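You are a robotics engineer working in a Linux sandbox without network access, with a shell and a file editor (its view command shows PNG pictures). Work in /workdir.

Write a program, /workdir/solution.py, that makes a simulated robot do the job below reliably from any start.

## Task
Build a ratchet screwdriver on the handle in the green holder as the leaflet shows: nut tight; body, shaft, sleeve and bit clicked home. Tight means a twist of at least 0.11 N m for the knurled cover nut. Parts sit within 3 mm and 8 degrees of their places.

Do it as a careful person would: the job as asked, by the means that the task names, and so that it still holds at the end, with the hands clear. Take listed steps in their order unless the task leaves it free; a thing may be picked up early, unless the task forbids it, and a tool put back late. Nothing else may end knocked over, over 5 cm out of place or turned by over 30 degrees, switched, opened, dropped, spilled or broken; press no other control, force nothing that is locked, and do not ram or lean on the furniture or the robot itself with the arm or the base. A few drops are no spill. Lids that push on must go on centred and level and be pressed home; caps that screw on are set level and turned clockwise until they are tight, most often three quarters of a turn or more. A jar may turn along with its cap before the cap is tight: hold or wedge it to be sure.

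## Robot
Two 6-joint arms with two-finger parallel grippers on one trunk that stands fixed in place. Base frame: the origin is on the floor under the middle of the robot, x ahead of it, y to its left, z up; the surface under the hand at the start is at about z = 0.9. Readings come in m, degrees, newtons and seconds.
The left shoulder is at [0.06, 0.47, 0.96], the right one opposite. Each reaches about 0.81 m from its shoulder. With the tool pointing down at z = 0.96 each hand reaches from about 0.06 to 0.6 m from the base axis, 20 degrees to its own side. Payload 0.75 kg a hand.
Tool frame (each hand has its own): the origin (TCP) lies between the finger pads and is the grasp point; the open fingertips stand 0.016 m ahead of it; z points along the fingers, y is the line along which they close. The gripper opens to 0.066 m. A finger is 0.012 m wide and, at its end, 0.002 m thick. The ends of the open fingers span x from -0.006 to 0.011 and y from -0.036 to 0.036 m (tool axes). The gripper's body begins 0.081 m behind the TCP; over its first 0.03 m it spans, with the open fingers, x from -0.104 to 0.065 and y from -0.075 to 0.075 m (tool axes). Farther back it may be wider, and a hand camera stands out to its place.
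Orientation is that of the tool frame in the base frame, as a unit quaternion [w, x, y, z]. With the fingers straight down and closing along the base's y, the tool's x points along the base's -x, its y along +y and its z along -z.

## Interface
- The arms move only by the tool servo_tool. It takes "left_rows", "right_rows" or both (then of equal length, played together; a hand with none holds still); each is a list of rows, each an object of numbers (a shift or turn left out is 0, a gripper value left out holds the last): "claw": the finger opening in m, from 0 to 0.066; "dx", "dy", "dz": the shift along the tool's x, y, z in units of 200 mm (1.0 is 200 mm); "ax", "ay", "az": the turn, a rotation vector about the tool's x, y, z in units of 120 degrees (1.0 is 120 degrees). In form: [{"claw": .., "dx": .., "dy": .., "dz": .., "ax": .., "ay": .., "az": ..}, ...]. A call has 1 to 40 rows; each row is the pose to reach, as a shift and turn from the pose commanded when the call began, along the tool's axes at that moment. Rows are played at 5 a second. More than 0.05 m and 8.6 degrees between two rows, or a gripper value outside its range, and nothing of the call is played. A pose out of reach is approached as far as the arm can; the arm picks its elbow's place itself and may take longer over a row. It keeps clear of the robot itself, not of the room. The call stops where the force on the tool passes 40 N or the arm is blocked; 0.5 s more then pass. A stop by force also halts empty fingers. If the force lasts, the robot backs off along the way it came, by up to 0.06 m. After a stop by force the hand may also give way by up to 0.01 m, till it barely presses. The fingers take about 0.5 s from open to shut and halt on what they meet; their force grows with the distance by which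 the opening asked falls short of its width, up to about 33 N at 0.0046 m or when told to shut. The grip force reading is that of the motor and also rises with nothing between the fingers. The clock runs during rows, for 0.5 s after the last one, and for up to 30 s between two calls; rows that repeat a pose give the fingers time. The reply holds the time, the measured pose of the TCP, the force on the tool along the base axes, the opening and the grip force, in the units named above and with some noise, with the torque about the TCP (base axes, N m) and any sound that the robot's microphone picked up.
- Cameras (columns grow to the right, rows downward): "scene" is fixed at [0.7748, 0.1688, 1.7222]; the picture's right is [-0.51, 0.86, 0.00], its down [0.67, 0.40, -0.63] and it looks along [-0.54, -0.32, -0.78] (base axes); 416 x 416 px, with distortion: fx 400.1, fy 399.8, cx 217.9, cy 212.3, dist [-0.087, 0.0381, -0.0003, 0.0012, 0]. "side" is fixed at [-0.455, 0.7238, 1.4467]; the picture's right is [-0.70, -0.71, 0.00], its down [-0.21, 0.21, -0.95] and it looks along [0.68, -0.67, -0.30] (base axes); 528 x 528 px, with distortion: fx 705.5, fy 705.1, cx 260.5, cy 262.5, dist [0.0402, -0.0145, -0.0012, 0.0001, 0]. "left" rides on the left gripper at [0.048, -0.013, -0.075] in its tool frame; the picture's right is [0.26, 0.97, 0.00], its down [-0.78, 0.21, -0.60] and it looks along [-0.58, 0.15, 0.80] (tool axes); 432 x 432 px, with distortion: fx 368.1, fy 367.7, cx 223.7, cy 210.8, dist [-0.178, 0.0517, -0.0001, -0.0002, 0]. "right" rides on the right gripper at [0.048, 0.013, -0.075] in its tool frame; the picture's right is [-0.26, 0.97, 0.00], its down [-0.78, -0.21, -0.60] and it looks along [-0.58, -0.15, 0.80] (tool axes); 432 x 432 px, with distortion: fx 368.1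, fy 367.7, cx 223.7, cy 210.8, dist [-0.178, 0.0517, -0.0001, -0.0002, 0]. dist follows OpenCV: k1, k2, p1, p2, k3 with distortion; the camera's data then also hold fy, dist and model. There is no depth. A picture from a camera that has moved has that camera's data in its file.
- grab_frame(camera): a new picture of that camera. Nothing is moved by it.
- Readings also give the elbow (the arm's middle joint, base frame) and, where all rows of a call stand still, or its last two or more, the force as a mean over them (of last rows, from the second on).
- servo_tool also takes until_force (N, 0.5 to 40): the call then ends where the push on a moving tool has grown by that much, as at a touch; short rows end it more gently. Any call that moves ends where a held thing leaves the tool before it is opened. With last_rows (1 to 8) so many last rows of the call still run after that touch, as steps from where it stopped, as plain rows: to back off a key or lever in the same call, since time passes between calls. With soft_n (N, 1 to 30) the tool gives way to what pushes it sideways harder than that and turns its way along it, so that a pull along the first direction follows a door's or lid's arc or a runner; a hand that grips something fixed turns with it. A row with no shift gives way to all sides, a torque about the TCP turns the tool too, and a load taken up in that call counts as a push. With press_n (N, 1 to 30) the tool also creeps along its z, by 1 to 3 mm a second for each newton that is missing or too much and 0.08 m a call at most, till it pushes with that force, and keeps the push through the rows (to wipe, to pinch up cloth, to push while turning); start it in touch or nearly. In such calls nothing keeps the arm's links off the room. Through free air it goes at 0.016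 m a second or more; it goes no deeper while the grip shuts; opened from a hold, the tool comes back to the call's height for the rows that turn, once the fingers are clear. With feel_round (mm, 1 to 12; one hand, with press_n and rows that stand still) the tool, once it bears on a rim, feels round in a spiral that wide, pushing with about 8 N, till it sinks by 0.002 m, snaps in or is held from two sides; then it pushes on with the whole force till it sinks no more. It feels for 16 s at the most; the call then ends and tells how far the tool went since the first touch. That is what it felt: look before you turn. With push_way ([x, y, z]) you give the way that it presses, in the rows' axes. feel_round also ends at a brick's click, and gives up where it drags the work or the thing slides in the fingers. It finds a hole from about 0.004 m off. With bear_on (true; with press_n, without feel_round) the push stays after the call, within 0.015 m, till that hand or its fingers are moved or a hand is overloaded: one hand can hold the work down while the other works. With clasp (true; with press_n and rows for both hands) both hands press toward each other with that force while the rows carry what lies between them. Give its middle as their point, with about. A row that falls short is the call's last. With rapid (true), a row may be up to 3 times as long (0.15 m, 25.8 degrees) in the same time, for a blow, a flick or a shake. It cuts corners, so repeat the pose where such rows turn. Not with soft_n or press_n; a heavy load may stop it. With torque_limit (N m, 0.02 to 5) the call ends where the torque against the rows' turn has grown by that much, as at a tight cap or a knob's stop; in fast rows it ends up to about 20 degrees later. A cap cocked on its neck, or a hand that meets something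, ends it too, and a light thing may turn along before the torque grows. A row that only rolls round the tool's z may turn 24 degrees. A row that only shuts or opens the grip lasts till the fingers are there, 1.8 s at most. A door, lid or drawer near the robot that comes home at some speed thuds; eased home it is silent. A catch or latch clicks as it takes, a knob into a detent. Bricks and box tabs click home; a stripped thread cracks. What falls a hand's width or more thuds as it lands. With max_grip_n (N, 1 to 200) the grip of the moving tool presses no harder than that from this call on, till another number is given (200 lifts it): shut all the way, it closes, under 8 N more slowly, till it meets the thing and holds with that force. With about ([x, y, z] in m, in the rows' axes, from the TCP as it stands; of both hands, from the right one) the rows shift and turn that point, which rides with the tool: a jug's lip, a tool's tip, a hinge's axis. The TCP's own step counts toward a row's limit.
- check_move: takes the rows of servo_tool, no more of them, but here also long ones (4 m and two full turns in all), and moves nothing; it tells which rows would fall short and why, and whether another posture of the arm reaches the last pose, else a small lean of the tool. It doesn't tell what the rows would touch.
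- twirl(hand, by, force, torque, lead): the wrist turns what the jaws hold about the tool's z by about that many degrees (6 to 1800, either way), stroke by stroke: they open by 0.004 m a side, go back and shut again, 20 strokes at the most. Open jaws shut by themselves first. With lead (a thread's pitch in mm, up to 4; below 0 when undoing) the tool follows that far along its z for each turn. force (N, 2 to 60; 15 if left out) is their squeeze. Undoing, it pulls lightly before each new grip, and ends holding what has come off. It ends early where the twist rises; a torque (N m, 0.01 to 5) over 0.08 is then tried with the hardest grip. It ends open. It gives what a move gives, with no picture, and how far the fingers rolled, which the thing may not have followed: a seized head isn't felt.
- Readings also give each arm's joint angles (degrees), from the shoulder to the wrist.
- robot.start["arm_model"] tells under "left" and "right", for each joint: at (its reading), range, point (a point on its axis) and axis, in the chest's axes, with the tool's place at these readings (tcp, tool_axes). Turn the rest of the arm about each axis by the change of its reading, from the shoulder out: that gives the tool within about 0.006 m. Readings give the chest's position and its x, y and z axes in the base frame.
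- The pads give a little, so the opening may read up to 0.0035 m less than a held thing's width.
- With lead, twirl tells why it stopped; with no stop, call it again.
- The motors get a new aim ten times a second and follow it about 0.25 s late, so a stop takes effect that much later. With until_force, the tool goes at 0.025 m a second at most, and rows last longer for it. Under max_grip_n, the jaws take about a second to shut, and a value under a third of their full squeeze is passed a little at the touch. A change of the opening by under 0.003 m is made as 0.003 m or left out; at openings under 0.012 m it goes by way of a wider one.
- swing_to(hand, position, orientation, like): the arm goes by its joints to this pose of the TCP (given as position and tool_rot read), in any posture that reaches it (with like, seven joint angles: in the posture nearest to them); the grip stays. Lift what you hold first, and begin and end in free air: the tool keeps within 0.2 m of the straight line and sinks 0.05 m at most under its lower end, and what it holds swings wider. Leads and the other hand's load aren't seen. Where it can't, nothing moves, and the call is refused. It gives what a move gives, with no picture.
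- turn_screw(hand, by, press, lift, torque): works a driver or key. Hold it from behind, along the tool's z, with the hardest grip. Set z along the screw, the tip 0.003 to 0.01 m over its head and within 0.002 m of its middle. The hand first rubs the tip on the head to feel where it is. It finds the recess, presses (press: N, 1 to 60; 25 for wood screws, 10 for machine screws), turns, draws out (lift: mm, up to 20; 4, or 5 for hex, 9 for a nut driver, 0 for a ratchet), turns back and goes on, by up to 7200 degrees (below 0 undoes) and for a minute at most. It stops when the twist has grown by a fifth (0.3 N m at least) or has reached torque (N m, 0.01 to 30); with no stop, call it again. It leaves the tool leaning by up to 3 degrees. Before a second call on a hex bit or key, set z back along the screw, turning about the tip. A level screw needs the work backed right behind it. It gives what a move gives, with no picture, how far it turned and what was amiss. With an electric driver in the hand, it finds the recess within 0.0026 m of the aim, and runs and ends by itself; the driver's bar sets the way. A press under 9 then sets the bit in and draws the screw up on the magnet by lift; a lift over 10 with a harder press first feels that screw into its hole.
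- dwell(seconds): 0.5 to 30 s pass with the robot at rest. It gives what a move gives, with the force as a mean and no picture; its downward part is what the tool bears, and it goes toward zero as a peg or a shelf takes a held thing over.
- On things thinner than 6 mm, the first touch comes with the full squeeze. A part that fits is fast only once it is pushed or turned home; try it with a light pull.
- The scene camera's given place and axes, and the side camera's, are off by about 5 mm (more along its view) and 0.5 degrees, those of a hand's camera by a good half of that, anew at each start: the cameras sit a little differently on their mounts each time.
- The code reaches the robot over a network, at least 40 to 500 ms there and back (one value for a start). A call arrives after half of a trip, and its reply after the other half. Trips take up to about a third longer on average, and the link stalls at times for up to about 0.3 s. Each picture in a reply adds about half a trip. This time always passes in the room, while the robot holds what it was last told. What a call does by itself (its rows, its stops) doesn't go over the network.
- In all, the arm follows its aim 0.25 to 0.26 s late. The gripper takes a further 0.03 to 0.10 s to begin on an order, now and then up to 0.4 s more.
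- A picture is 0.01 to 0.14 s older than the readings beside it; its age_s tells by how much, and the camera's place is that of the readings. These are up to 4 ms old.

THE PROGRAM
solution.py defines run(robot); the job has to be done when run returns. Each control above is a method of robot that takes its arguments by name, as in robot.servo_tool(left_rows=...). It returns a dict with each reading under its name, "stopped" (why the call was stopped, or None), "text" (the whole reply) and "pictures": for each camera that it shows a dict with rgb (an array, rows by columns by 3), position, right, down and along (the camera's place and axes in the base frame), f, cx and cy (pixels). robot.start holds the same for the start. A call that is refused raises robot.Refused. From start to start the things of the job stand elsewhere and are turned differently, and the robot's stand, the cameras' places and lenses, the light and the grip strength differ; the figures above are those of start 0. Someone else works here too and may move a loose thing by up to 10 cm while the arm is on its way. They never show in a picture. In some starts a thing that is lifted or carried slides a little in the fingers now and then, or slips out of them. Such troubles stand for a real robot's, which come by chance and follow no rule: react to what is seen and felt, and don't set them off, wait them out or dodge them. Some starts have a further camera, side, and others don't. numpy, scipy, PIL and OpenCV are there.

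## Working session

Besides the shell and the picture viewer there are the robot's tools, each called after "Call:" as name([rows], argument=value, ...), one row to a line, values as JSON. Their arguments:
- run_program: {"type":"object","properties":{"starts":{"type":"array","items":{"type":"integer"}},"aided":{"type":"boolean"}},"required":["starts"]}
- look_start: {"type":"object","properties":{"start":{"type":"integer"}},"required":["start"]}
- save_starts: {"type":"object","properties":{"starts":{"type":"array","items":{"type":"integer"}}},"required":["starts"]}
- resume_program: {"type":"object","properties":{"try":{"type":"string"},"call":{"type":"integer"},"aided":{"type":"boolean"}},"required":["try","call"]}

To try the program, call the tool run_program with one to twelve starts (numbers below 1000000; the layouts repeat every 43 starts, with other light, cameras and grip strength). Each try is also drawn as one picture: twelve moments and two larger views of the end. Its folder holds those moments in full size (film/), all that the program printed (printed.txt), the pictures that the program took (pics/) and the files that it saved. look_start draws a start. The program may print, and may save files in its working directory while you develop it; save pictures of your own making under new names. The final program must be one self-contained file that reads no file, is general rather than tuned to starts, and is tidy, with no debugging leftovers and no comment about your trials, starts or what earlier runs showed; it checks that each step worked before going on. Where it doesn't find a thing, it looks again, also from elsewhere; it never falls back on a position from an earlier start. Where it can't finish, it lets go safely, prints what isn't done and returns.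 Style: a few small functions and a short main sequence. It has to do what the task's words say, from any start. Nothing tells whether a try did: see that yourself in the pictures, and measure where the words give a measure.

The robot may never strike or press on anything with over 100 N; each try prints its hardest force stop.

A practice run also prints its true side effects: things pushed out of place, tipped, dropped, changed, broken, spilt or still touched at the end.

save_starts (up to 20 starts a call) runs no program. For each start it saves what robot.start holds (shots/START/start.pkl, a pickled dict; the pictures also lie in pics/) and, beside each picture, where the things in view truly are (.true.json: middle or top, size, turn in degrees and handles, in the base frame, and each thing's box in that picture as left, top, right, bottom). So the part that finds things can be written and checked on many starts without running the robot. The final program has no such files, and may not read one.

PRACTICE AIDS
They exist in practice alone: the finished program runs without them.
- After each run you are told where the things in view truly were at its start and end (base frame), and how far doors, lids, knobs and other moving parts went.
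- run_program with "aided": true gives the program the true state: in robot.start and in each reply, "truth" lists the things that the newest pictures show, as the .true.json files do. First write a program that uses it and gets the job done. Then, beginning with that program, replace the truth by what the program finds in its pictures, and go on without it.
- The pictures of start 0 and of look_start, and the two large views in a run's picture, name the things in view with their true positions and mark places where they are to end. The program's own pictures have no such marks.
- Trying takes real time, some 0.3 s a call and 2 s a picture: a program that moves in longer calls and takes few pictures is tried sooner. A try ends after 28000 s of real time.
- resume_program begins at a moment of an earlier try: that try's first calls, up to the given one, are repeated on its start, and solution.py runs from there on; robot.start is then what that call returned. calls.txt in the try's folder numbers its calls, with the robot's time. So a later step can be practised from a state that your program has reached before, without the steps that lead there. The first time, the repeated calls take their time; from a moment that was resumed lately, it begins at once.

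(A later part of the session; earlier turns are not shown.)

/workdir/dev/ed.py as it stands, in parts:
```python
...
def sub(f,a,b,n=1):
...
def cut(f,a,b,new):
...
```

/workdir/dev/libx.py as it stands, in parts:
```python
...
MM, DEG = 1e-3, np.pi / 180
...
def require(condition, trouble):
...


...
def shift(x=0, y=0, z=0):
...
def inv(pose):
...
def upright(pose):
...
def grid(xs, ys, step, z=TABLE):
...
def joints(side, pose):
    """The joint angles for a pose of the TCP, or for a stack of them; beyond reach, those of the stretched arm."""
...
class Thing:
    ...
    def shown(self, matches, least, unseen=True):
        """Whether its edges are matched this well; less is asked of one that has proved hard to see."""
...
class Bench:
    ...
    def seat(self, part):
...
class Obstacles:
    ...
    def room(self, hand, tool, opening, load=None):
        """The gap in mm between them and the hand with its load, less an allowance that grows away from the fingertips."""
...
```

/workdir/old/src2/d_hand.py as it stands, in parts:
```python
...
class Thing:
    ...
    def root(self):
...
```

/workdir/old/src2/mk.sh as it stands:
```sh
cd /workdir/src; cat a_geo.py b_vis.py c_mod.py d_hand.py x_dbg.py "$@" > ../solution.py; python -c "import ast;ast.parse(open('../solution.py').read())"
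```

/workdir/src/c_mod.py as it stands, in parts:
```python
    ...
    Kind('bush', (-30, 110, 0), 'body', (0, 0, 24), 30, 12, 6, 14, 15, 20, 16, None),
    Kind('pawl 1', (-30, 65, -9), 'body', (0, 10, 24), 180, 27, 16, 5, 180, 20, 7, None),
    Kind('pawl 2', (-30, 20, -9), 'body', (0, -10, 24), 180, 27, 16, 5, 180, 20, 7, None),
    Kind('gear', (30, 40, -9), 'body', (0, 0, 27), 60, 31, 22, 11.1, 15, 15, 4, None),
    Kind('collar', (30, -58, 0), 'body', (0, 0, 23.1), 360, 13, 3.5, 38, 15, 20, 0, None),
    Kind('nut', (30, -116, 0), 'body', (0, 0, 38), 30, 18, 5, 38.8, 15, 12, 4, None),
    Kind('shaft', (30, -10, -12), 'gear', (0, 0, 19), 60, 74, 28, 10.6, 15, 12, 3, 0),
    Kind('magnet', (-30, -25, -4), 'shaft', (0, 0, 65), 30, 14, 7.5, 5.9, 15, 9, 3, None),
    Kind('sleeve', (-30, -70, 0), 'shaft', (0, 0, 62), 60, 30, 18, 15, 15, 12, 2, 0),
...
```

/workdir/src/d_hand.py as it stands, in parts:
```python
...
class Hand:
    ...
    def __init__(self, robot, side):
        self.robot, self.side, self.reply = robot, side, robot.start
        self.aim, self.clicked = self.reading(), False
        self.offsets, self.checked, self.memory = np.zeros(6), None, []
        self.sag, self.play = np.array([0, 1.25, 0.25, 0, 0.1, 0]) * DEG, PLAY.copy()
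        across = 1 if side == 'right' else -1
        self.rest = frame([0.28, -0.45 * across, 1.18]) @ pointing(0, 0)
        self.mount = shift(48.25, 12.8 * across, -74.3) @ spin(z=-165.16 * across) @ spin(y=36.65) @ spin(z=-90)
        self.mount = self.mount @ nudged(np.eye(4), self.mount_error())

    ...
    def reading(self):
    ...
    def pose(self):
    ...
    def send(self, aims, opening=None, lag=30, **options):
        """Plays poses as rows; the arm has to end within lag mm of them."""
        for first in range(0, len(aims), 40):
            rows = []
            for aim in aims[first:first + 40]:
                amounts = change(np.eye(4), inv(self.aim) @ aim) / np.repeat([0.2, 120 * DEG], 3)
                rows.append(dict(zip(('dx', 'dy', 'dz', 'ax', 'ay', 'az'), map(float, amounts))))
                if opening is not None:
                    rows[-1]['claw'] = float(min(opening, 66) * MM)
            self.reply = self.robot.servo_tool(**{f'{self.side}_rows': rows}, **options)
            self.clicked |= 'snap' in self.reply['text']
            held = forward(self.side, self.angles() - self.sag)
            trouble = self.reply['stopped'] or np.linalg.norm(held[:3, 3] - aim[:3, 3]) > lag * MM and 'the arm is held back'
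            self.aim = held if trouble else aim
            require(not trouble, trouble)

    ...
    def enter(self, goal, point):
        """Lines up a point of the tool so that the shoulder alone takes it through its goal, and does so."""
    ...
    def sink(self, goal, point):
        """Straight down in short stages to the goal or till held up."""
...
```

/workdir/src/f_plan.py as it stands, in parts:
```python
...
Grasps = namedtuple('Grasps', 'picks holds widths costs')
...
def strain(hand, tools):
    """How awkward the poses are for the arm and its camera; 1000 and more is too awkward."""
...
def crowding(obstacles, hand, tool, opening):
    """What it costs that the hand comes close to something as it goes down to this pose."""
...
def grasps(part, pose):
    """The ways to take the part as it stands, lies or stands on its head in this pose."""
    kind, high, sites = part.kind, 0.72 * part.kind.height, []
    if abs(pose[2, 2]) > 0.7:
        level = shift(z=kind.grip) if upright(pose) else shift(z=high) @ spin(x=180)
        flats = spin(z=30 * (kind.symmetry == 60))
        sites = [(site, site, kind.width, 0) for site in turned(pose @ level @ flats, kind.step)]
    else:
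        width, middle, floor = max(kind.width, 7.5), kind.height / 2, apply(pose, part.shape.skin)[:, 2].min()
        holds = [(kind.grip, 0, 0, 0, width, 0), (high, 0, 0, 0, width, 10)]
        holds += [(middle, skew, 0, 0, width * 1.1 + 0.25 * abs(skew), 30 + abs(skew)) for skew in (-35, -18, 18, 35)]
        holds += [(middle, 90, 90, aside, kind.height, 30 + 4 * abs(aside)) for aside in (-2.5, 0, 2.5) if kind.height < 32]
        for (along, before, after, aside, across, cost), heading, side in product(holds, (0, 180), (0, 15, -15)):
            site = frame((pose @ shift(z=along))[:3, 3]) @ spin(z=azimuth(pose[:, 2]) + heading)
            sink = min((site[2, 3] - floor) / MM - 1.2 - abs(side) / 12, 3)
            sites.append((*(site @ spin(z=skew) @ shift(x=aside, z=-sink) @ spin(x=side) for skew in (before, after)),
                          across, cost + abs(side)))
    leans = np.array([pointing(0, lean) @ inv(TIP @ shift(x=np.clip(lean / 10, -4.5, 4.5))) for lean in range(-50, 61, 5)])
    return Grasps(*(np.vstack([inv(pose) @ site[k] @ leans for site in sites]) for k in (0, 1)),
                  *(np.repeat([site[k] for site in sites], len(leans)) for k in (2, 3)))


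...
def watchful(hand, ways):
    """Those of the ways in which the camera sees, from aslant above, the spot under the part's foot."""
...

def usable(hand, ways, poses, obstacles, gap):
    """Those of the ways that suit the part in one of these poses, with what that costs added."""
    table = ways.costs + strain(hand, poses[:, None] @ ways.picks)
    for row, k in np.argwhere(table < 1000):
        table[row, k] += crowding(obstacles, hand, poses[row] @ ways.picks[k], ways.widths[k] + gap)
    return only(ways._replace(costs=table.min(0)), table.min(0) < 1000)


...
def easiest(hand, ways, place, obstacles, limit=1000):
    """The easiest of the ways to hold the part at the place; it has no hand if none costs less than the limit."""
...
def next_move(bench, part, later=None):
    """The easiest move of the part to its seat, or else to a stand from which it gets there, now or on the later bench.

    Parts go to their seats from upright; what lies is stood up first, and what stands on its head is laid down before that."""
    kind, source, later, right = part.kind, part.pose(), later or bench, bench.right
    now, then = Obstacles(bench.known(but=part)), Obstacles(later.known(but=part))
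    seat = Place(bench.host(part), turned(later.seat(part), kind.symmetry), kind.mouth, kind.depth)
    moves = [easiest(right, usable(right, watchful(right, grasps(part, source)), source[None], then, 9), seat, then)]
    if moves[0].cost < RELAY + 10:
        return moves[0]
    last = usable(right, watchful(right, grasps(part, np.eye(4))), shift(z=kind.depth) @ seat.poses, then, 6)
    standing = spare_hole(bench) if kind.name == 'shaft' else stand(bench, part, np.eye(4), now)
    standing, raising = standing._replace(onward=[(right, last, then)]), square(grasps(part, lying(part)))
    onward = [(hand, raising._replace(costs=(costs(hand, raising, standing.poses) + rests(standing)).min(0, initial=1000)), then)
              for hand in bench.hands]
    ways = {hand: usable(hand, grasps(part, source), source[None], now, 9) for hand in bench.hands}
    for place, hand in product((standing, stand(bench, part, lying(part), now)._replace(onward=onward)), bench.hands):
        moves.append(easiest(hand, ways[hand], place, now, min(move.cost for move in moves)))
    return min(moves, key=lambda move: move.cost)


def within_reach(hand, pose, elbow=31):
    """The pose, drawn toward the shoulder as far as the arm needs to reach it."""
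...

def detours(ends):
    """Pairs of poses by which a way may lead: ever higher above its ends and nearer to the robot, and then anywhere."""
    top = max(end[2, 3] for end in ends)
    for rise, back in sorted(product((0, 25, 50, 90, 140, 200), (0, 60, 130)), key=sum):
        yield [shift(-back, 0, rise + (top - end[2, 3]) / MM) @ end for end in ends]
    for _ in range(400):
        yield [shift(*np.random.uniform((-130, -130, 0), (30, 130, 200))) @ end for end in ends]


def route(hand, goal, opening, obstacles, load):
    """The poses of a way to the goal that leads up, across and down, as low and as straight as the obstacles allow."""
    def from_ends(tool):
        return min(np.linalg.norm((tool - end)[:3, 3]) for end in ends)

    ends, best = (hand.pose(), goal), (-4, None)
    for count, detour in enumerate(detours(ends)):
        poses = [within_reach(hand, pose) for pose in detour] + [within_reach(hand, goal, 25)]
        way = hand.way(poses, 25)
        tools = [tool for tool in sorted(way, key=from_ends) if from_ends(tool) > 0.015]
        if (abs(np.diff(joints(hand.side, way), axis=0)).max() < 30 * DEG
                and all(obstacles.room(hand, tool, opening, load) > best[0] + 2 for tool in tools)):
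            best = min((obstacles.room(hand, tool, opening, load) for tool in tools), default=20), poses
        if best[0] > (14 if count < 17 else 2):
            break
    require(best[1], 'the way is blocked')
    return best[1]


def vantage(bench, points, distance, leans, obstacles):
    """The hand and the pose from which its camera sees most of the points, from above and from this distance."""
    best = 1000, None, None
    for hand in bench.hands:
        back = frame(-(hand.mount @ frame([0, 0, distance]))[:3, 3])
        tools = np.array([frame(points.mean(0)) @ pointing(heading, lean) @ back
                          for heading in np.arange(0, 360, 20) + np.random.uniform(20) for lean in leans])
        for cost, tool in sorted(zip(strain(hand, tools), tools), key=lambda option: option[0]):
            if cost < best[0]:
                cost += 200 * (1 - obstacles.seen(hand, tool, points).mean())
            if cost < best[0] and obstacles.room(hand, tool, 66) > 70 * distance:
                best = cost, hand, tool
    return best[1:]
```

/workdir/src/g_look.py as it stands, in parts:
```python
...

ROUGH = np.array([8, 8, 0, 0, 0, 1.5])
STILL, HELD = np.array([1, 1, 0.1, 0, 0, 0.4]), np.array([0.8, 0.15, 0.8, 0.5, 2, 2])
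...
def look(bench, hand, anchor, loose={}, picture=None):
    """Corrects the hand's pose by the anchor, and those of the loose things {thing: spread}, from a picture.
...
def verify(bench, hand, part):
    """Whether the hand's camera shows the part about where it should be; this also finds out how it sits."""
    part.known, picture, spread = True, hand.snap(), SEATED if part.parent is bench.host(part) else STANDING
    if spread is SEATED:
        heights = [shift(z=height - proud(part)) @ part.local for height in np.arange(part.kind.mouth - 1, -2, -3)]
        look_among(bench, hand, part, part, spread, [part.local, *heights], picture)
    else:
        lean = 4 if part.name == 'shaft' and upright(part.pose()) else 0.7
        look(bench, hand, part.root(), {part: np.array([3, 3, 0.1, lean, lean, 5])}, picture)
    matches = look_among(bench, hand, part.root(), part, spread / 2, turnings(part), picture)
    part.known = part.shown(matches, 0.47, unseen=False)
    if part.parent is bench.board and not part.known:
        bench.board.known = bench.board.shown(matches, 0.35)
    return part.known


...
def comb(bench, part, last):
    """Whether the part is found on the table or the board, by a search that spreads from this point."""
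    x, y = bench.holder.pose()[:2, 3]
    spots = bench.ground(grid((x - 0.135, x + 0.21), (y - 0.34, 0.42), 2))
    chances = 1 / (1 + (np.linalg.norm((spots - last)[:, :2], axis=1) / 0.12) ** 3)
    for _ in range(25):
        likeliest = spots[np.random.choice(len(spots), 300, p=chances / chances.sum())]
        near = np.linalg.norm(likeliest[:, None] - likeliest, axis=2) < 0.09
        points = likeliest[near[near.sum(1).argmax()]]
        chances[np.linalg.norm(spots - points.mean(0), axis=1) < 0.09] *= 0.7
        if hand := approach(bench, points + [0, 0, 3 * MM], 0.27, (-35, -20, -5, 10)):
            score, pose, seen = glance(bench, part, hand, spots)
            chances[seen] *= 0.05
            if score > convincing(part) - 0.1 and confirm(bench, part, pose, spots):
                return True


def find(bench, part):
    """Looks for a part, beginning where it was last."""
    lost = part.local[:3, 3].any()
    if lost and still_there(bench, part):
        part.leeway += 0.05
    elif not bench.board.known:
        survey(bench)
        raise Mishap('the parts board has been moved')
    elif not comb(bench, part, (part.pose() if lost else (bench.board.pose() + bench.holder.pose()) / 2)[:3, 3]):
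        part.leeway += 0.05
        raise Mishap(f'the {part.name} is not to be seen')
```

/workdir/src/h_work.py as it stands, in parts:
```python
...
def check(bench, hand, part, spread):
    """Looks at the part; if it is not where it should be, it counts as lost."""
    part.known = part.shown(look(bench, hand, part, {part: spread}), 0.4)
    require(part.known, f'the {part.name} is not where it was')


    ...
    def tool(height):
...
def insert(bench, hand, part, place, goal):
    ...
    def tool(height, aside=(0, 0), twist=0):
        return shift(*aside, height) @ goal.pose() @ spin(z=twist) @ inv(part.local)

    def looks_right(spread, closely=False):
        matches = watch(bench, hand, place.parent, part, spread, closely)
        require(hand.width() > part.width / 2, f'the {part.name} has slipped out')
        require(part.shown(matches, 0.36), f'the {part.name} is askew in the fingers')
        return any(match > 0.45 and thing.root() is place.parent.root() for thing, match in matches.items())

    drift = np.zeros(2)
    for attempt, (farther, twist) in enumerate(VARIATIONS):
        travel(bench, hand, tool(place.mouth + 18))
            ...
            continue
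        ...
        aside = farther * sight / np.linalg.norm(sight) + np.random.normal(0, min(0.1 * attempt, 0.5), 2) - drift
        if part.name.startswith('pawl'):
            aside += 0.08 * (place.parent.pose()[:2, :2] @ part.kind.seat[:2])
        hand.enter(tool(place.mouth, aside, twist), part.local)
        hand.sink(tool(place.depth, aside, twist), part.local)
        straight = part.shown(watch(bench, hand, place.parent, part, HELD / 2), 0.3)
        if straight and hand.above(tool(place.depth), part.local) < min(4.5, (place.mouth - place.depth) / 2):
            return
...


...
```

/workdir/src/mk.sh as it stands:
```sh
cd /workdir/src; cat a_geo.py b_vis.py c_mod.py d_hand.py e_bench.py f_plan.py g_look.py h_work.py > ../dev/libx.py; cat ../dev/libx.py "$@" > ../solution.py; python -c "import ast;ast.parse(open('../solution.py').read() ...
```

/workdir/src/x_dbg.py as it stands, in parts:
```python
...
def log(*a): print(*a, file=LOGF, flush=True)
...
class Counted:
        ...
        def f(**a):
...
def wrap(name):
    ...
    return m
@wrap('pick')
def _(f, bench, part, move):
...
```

```bash
cd /workdir/src; mkdir -p ../bak/src_037; cp *.py ../bak/src_037/; PYTHONPATH=../dev python - <<'E'
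from ed import *
# kinds
sub('c_mod.py', "(0, 10, 24), 180, 27, 16, 5, 180, 20, 7, None)", "(0, 10, 24), 180, 27, 18, 5, 180, 20, 5, None)")
sub('c_mod.py', "(0, -10, 24), 180, 27, 16, 5, 180, 20, 7, None)", "(0, -10, 24), 180, 27, 18, 5, 180, 20, 5, None)")
sub('c_mod.py', "(0, 0, 23.1), 360, 13, 3.5, 38, 15, 20, 0, None)", "(0, 0, 24), 360, 13, 3.5, 38, 15, 19.5, 0, None)")
sub('c_mod.py', "30, 14, 7.5, 5.9, 15, 9, 3, None)", "30, 14, 8.5, 5.9, 15, 9, 3, None)")
# thud
sub('d_hand.py', "self.aim, self.clicked = self.reading(), False", "self.aim, self.clicked, self.thudded = self.reading(), False, False")
sub('d_hand.py', "            self.clicked |= 'snap' in self.reply['text']\n", "            self.clicked |= 'snap' in self.reply['text']\n            self.thudded |= 'thud' in self.reply['text']\n")
sub('h_work.py', '''    """Looks at the part; if it is not where it should be, it counts as lost."""
    part.known = part.shown(look(bench, hand, part, {part: spread}), 0.4)
''', '''    """Looks at the part; if it is not where it should be, or something was heard to fall, it counts as lost."""
    part.missed = hand.thudded
    part.known = not part.missed and part.shown(look(bench, hand, part, {part: spread}), 0.4)
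''')
sub('g_look.py', '''    lost = part.local[:3, 3].any()
''', '''    lost = part.local[:3, 3].any()
    bench.left.thudded = bench.right.thudded = False
''')
sub('g_look.py', "ROUGH = np.array([8, 8, 0, 0, 0, 1.5])", "ROUGH = np.array([12, 12, 0, 0, 0, 1.5])")
sub('g_look.py', '''        lean = 4 if part.name == 'shaft' and upright(part.pose()) else 0.7
        look(bench, hand, part.root(), {part: np.array([3, 3, 0.1, lean, lean, 5])}, picture)
''', '''        lean = 4 if part.name == 'shaft' and upright(part.pose()) else 0.7
        play = 0.5 if part.parent is bench.board and part.local[2, 3] < -2 * MM else 3
        look(bench, hand, part.root(), {part: np.array([play, play, 0.1, lean, lean, 5])}, picture)
''')
sub('g_look.py', "grid((x - 0.135, x + 0.21), (y - 0.34, 0.42), 2)", "grid((x - 0.112, x + 0.21), (y - 0.34, 0.42), 2)")
# insertion
sub('h_work.py', '''        if part.name.startswith('pawl'):
            aside += 0.08 * (place.parent.pose()[:2, :2] @ part.kind.seat[:2])
        hand.enter(tool(place.mouth, aside, twist), part.local)
        hand.sink(tool(place.depth, aside, twist), part.local)
''', '''        hand.enter(tool(place.mouth, aside + 0.8 * outward, twist), part.local)
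        hand.sink(tool(place.depth, aside + 1.6 * outward, twist), part.local)
''')
sub('h_work.py', '''    drift = np.zeros(2)
''', '''    # a pawl keeps to the outer wall of its slot, or its foot lands on the bush
    drift, outward = np.zeros(2), place.parent.pose()[:2, :2] @ np.sign(part.kind.seat[:2])
''')
sub('h_work.py', "< min(4.5, (place.mouth - place.depth) / 2)", "< min(3.7, (place.mouth - place.depth) / 2)")
# hover
sub('f_plan.py', '''def usable(hand, ways, poses, obstacles, gap):
    """Those of the ways that suit the part in one of these poses, with what that costs added."""
    table = ways.costs + strain(hand, poses[:, None] @ ways.picks)
    for row, k in np.argwhere(table < 1000):
        table[row, k] += crowding(obstacles, hand, poses[row] @ ways.picks[k], ways.widths[k] + gap)
''', '''def usable(hand, ways, poses, obstacles, gap, overhang=0):
    """Those of the ways that suit the part in one of these poses, also from overhang mm higher, with what that costs added."""
    tools = poses[:, None] @ ways.picks
    table = ways.costs + np.maximum(strain(hand, tools), strain(hand, shift(z=overhang) @ tools))
    for row, k in np.argwhere(table < 1000):
        table[row, k] += crowding(obstacles, hand, tools[row, k], ways.widths[k] + gap)
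''')
sub('f_plan.py', "    moves = [easiest(right, usable(right, watchful(right, grasps(part, source)), source[None], then, 9), seat, then)]\n",
 "    overhang = (kind.height - kind.grip) * upright(source)\n    moves = [easiest(right, usable(right, watchful(right, grasps(part, source)), source[None], then, 9, overhang), seat, then)]\n")
sub('f_plan.py', "source[None], now, 9) for hand", "source[None], now, 9, overhang) for hand")
sub('f_plan.py', '''    return Grasps(*(np.vstack([inv(pose) @ site[k] @ leans for site in sites]) for k in (0, 1)),
                  *(np.repeat([site[k] for site in sites], len(leans)) for k in (2, 3)))
''', '''    picks, holds = (np.vstack([inv(pose) @ site[k] @ leans for site in sites]) for k in (0, 1))
    widths, extras = (np.repeat([site[k] for site in sites], len(leans)) for k in (2, 3))
    return Grasps(picks, holds, widths, extras + np.random.uniform(0, 300 * part.leeway, len(picks)))
''')
sub('f_plan.py', '''    """The ways to take the part as it stands, lies or stands on its head in this pose."""''', '''    """The ways to take the part as it stands, lies or stands on its head in this pose; their costs vary after trouble."""''')
sub('f_plan.py', "        holds = [(kind.grip, 0, 0, 0, width, 0), (high, 0, 0, 0, width, 10)]\n        holds += [(middle, skew,", "        spots = [(kind.grip, 0, 0, 0, width, 0), (high, 0, 0, 0, width, 10)]\n        spots += [(middle, skew,")
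sub('f_plan.py', "        holds += [(middle, 90, 90,", "        spots += [(middle, 90, 90,")
sub('f_plan.py', "in product(holds, (0, 180), (0, 15, -15))", "in product(spots, (0, 180), (0, 15, -15))")
cut('f_plan.py', "def detours(ends):", "def vantage(", '''def detours(ends):
    """Shifts in mm for the two ends of a way: ever higher and nearer to the robot, and then anywhere."""
    level = np.outer(max(end[2, 3] for end in ends) - np.array(ends)[:, 2, 3], [0, 0, 1 / MM])
    for rise, back in sorted(product((0, 25, 50, 90, 140, 200), (0, 60, 130)), key=sum):
        yield level + [-back, 0, rise], 0
    for count in range(400):
        yield np.random.uniform((-130, -130, 0), (30, 130, 200), (2, 3)), 10 + 0.1 * count


def route(hand, goal, opening, obstacles, load):
    """The poses of a way to the goal that leads up, across and down: clear of obstacles, and with a load low and straight."""
    def from_ends(tool):
        return min(np.linalg.norm((tool - end)[:3, 3]) for end in ends)

    def risk(tool):
        return 40 * np.exp(-max(obstacles.room(hand, tool, opening, load), -20) / 5)

    ends, best = (hand.pose(), goal), (110, None)
    for shifts, cost in detours(ends):
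        cost += abs(shifts).mean(0) @ ([0.2, 0.05, 0.05] if load else [0.03, 0.03, 0.03])
        if cost < best[0]:
            poses = [within_reach(hand, shift(*by) @ end) for by, end in zip(shifts, ends)] + [within_reach(hand, goal, 25)]
            way = hand.way(poses, 25)
            tools = [tool for tool in sorted(way, key=from_ends) if from_ends(tool) > 0.015]
            if (abs(np.diff(joints(hand.side, way), axis=0)).max() < 30 * DEG
                    and all(risk(tool) < min(best[0] - cost, 70) for tool in tools)):
                best = cost + max(map(risk, tools), default=0), poses
    require(best[1], 'the way is blocked')
    return best[1]


''')
E
sed -n '/^def detours/,/^def vantage/p' f_plan.py | tail -8; cat ../dev/t8.py | head -40; cat ../dev/ed.py
```

```text
            if (abs(np.diff(joints(hand.side, way), axis=0)).max() < 30 * DEG
                    and all(risk(tool) < min(best[0] - cost, 70) for tool in tools)):
                best = cost + max(map(risk, tools), default=0), poses
    require(best[1], 'the way is blocked')
    return best[1]


def vantage(bench, points, distance, leans, obstacles):
from rt import *
import time
b=load('036_start15','bit'); part=b.parts[-1]
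print(part.pose()[:3,3],azimuth(part.pose()[:,2]),b.holder.pose()[:3,3],b.leaflet.pose()[:3,3])
t0=time.time(); m=next_move(b,part); print(m.cost,m.width,m.target[:3,3],upright(m.target),time.time()-t0)
h=m.hand; tool=part.pose()@m.pick
for name,ob in [('all',Obstacles(b.known(but=part)))]+[(t.name,Obstacles([t])) for t in (b.leaflet,b.holder,b.handle,b.parts[5],b.parts[9],part)]:
    print(name,[round(float(ob.room(h,shift(z=z)@tool,m.width+9))) for z in range(0,260,15)])
print(h.pose()[:3,3],h.width(),Obstacles(b.known()).room(h,h.pose(),22))
for k in range(3):
    t0=time.time(); r=route(h,shift(z=30)@tool,m.width+9,Obstacles(b.known()),None); print([p[:3,3].round(3) for p in r],time.time()-t0)
import os
os.chdir('/workdir/src')
def sub(f,a,b,n=1):
    s=open(f).read(); assert s.count(a)>=1,(f,a); open(f,'w').write(s.replace(a,b) if n==0 else s.replace(a,b,n))
def cut(f,a,b,new):
    s=open(f).read(); i=s.index(a); j=s.index(b,i+1) if b else len(s); open(f,'w').write(s[:i]+new+s[j:])
```

```bash
cd /workdir/src; PYTHONPATH=../dev python - <<'E'
from ed import *
sub('f_plan.py', "40 * np.exp(-max(obstacles.room(hand, tool, opening, load), -20) / 5)", "40 * np.exp(-obstacles.room(hand, tool, opening, load) / 5)")
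sub('x_dbg.py', "@wrap('pick')", '''@wrap('route')
def _(f, hand, goal, opening, obstacles, load):
    t0 = time.time(); start = hand.pose(); r = f(hand, goal, opening, obstacles, load)
    d = [((p - e)[:3, 3] / MM).round() for p, e in zip(r, (start, goal))]
    if max(abs(v[:2]).max() for v in d) > 20 or min(v[2] for v in d) > 60 or time.time() - t0 > 4: log('   route', getattr(load, 'name', ''), *d, '%.0fs' % (time.time() - t0))
    return r
@wrap('pick')''')
E
sh mk.sh x_dbg.py; cd ../dev; python t8.py; cat pl2.py | head -40
```

```text
[ 0.51039881 -0.17076477  0.90312905] -174.41394030746937 [ 0.41835313 -0.22525234  0.89989922] [ 0.6235094  -0.27853781  0.9       ]
227.9765594508212 7.5 [ 0.39552373 -0.00294224  0.92820141] False 8.280841588973999
all [0, 0, 4, 7, 9, 9, 9, 13, 16, 19, 18, 19, 18, 107, 114, 122, 130, 137]
leaflet [0, 15, 24, 31, 39, 46, 54, 62, 69, 77, 84, 92, 99, 107, 114, 122, 130, 137]
holder [0, 15, 25, 35, 41, 47, 52, 57, 62, 72, 87, 102, 117, 132, 145, 156, 167, 177]
handle [0, 10, 14, 12, 12, 75, 90, 105, 120, 135, 150, 165, 180, 195, 209, 219, 230, 241]
collar [0, 5, 8, 12, 9, 11, 90, 105, 120, 135, 150, 165, 180, 195, 209, 219, 230, 241]
sleeve [0, 6, 6, 9, 12, 10, 10, 13, 16, 19, 18, 19, 18, 195, 209, 219, 230, 241]
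bit [0, 8, 20, 45, 60, 75, 90, 105, 120, 135, 150, 165, 180, 195, 209, 219, 230, 241]
[ 0.42203024 -0.22173765  1.16900777] 0.0 14.618378443148668
[array([ 0.442, -0.306,  1.246]), array([ 0.496, -0.158,  1.064]), array([ 0.499, -0.167,  0.949])] 1.5859582424163818
[array([ 0.334, -0.189,  1.267]), array([ 0.489, -0.15 ,  1.063]), array([ 0.499, -0.167,  0.949])] 1.9203484058380127
[array([ 0.301, -0.174,  1.186]), array([ 0.464, -0.116,  1.05 ]), array([ 0.499, -0.167,  0.949])] 1.9700555801391602
from pl import *
def desc(m,src):
    lean=lambda t:np.arccos(-t[2,2])/DEG*np.sign(-t[2,0])
    return f"{m.hand.side[0].upper()}{m.cost:.0f}/{lean(src@m.pick):.0f}"+(f">{lean(m.target@m.hold):.0f}" if src[2,2]<.7 else '')+('' if m.place.mouth else ('b' if m.target[2,3]>.92 else 't')+('' if upright(m.target) else '_'))+('E' if abs(m.hold[2,1])>.7 else '')+('S' if abs(m.hold-m.pick).max()>1e-6 else '')
def chain(b,p):
    out=[]
    for k in range(5):
        m=next_move(b,p)
        if not m.hand: out.append('NONE'); break
        out.append(desc(m,p.pose())); p.put(m.place.parent or b.footing(m.target),m.target)
        if p.parent is b.host(p): break
    p.parent,p.local=b.host(p),shift(*p.kind.seat)
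    return ','.join(out)
def early(b):
    p=b.parts[-1]; later=b.finished(p); late=next_move(later,p)
    if late.cost<250: return 'late%.0f'%late.cost
    m=next_move(b,p,later)
    if m.cost+RELAY>late.cost: return 'late%.0f/%.0f'%(late.cost,m.cost)
    d='%.0f:'%late.cost+desc(m,p.pose()); p.put(b.footing(m.target),m.target); return d
if __name__=='__main__':
  for s in map(int,sys.argv[2:]):
    if s not in LAY or LAY[s]['board'] is None or LAY[s]['bit'] is None: continue
    b=make(s); t0=time.time(); setbit(b,s,0); e=early(b)
    if sys.argv[1]=='bit':
        for p in b.parts[:-1]: p.parent,p.local=b.host(p),shift(*p.kind.seat)
    line=[chain(b,p) for p in (b.parts[-1:] if sys.argv[1]=='bit' else b.parts)]
    print(s,' '.join(line[:-1]),'|',e,line[-1],'%.0fs'%(time.time()-t0),flush=True)
```

```bash
cd /workdir/src; PYTHONPATH=../dev python - <<'E'
from ed import *
sub('f_plan.py', "                best = cost + max(map(risk, tools), default=0), poses\n", "                best = min(best, (cost + np.linalg.norm([*map(risk, tools)]), poses), key=lambda option: option[0])\n")
sub('f_plan.py', "(110, None)", "(180, None)")
E
sh mk.sh x_dbg.py; cd ../dev; python t8.py | tail -3; (python pl2.py all 19 5 9 & python pl2.py all 25 26 27 & python pl2.py all 28 29 30 & python pl2.py all 31 32 33; wait) 2>&1 | cut -c1-260; nproc
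```

```text
[array([ 0.396, -0.175,  1.226]), array([ 0.49 , -0.124,  1.015]), array([ 0.499, -0.167,  0.949])] 1.8392047882080078
[array([ 0.342, -0.199,  1.266]), array([ 0.492, -0.17 ,  1.058]), array([ 0.499, -0.167,  0.949])] 2.5537476539611816
[array([ 0.312, -0.237,  1.267]), array([ 0.462, -0.117,  1.047]), array([ 0.499, -0.167,  0.949])] 2.99629282951355
31 L66/10b,R16/20 L73/10b,R21/20 L81/10b,R24/20 R67/35 L64/15b,R8/10 R12/20 R3/10 R37/30 R18/20 R11/20 | late199 R199/-29>65b,R13/20 79s
19 L87/25b,R11/20 L87/25b,R16/15 L99/15b,R35/20 L94/15b,R30/25 L77/25b,R8/15 R29/25 R11/20 R68/35 R33/25 R14/20 | late154 R154/-25>65b,R13/20 95s
25 L81/15t,R20/25 L85/10t,R34/25 L111/10t,R54/35 L104/10t,R46/35 L85/15t,R29/30 L103/25t,R18/25 R73/35 L113/25,R45/35 L106/10t,R52/35 R78/35 | late202 L202/-25>65b,R60/35 106s
28 L56/10t,R1/10 L63/10t,R11/10 L66/10t,R11/5 L67/10t,R11/5 L56/10t,R4/10 R26/25 R10/15 R63/35 R34/30 R15/20 | late178 R178/0>0t_,L114/45>-45b,R10/20 108s
32 L56/10t,R1/10 L63/10t,R11/10 L67/10t,R11/5 L67/10t,R11/5 L56/10t,R4/10 R41/30 R18/25 L67/15,R17/20 R48/35 R26/25 | late177 R177/40>-50bS,R14/20 83s
30 L65/20t,R5/10 L64/10t,R13/10 L75/15t,R18/10 L80/20t,R12/5 R68/35 R12/20 R2/10 R36/30 R16/15 R6/10 | late148 L148/-30>60b,R8/15 89s
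26 L55/10t,R3/10 L63/10t,R13/10 L68/10t,R11/5 L68/10t,R11/5 L56/10t,R5/10 R27/25 R12/20 R53/35 R29/20 R10/20 | late190 R190/10>10b_,L117/45>-45b,R13/20 96s
5 L69/20t,R9/15 L78/15t,R20/15 L90/10b,R33/25 L82/10b,R24/25 L71/15t,R14/20 L67/15t,R6/15 R29/25 L70/10,R25/25 R60/35 R37/35 | late281/300 L281/-33>-33b_,L138/-45>45t,R40/30 108s
27 L60/15b,R3/10 L65/10b,R11/10 L70/10b,R14/10 L70/10b,R14/10 L56/10b,R4/10 R17/20 R3/10 R46/35 R26/20 R12/20 | late240 R240/25>25b_,L116/-45>45t,R14/20 46s
9 L83/10b,R31/30 L73/10t,R19/15 L75/15t,R16/10 L74/10t,R16/20 L60/15t,R4/10 R32/25 R10/20 L78/25,R9/20 R38/30 R18/20 | late221 R221/18>18b_,L115/-45>45t,R14/20 54s
2
```

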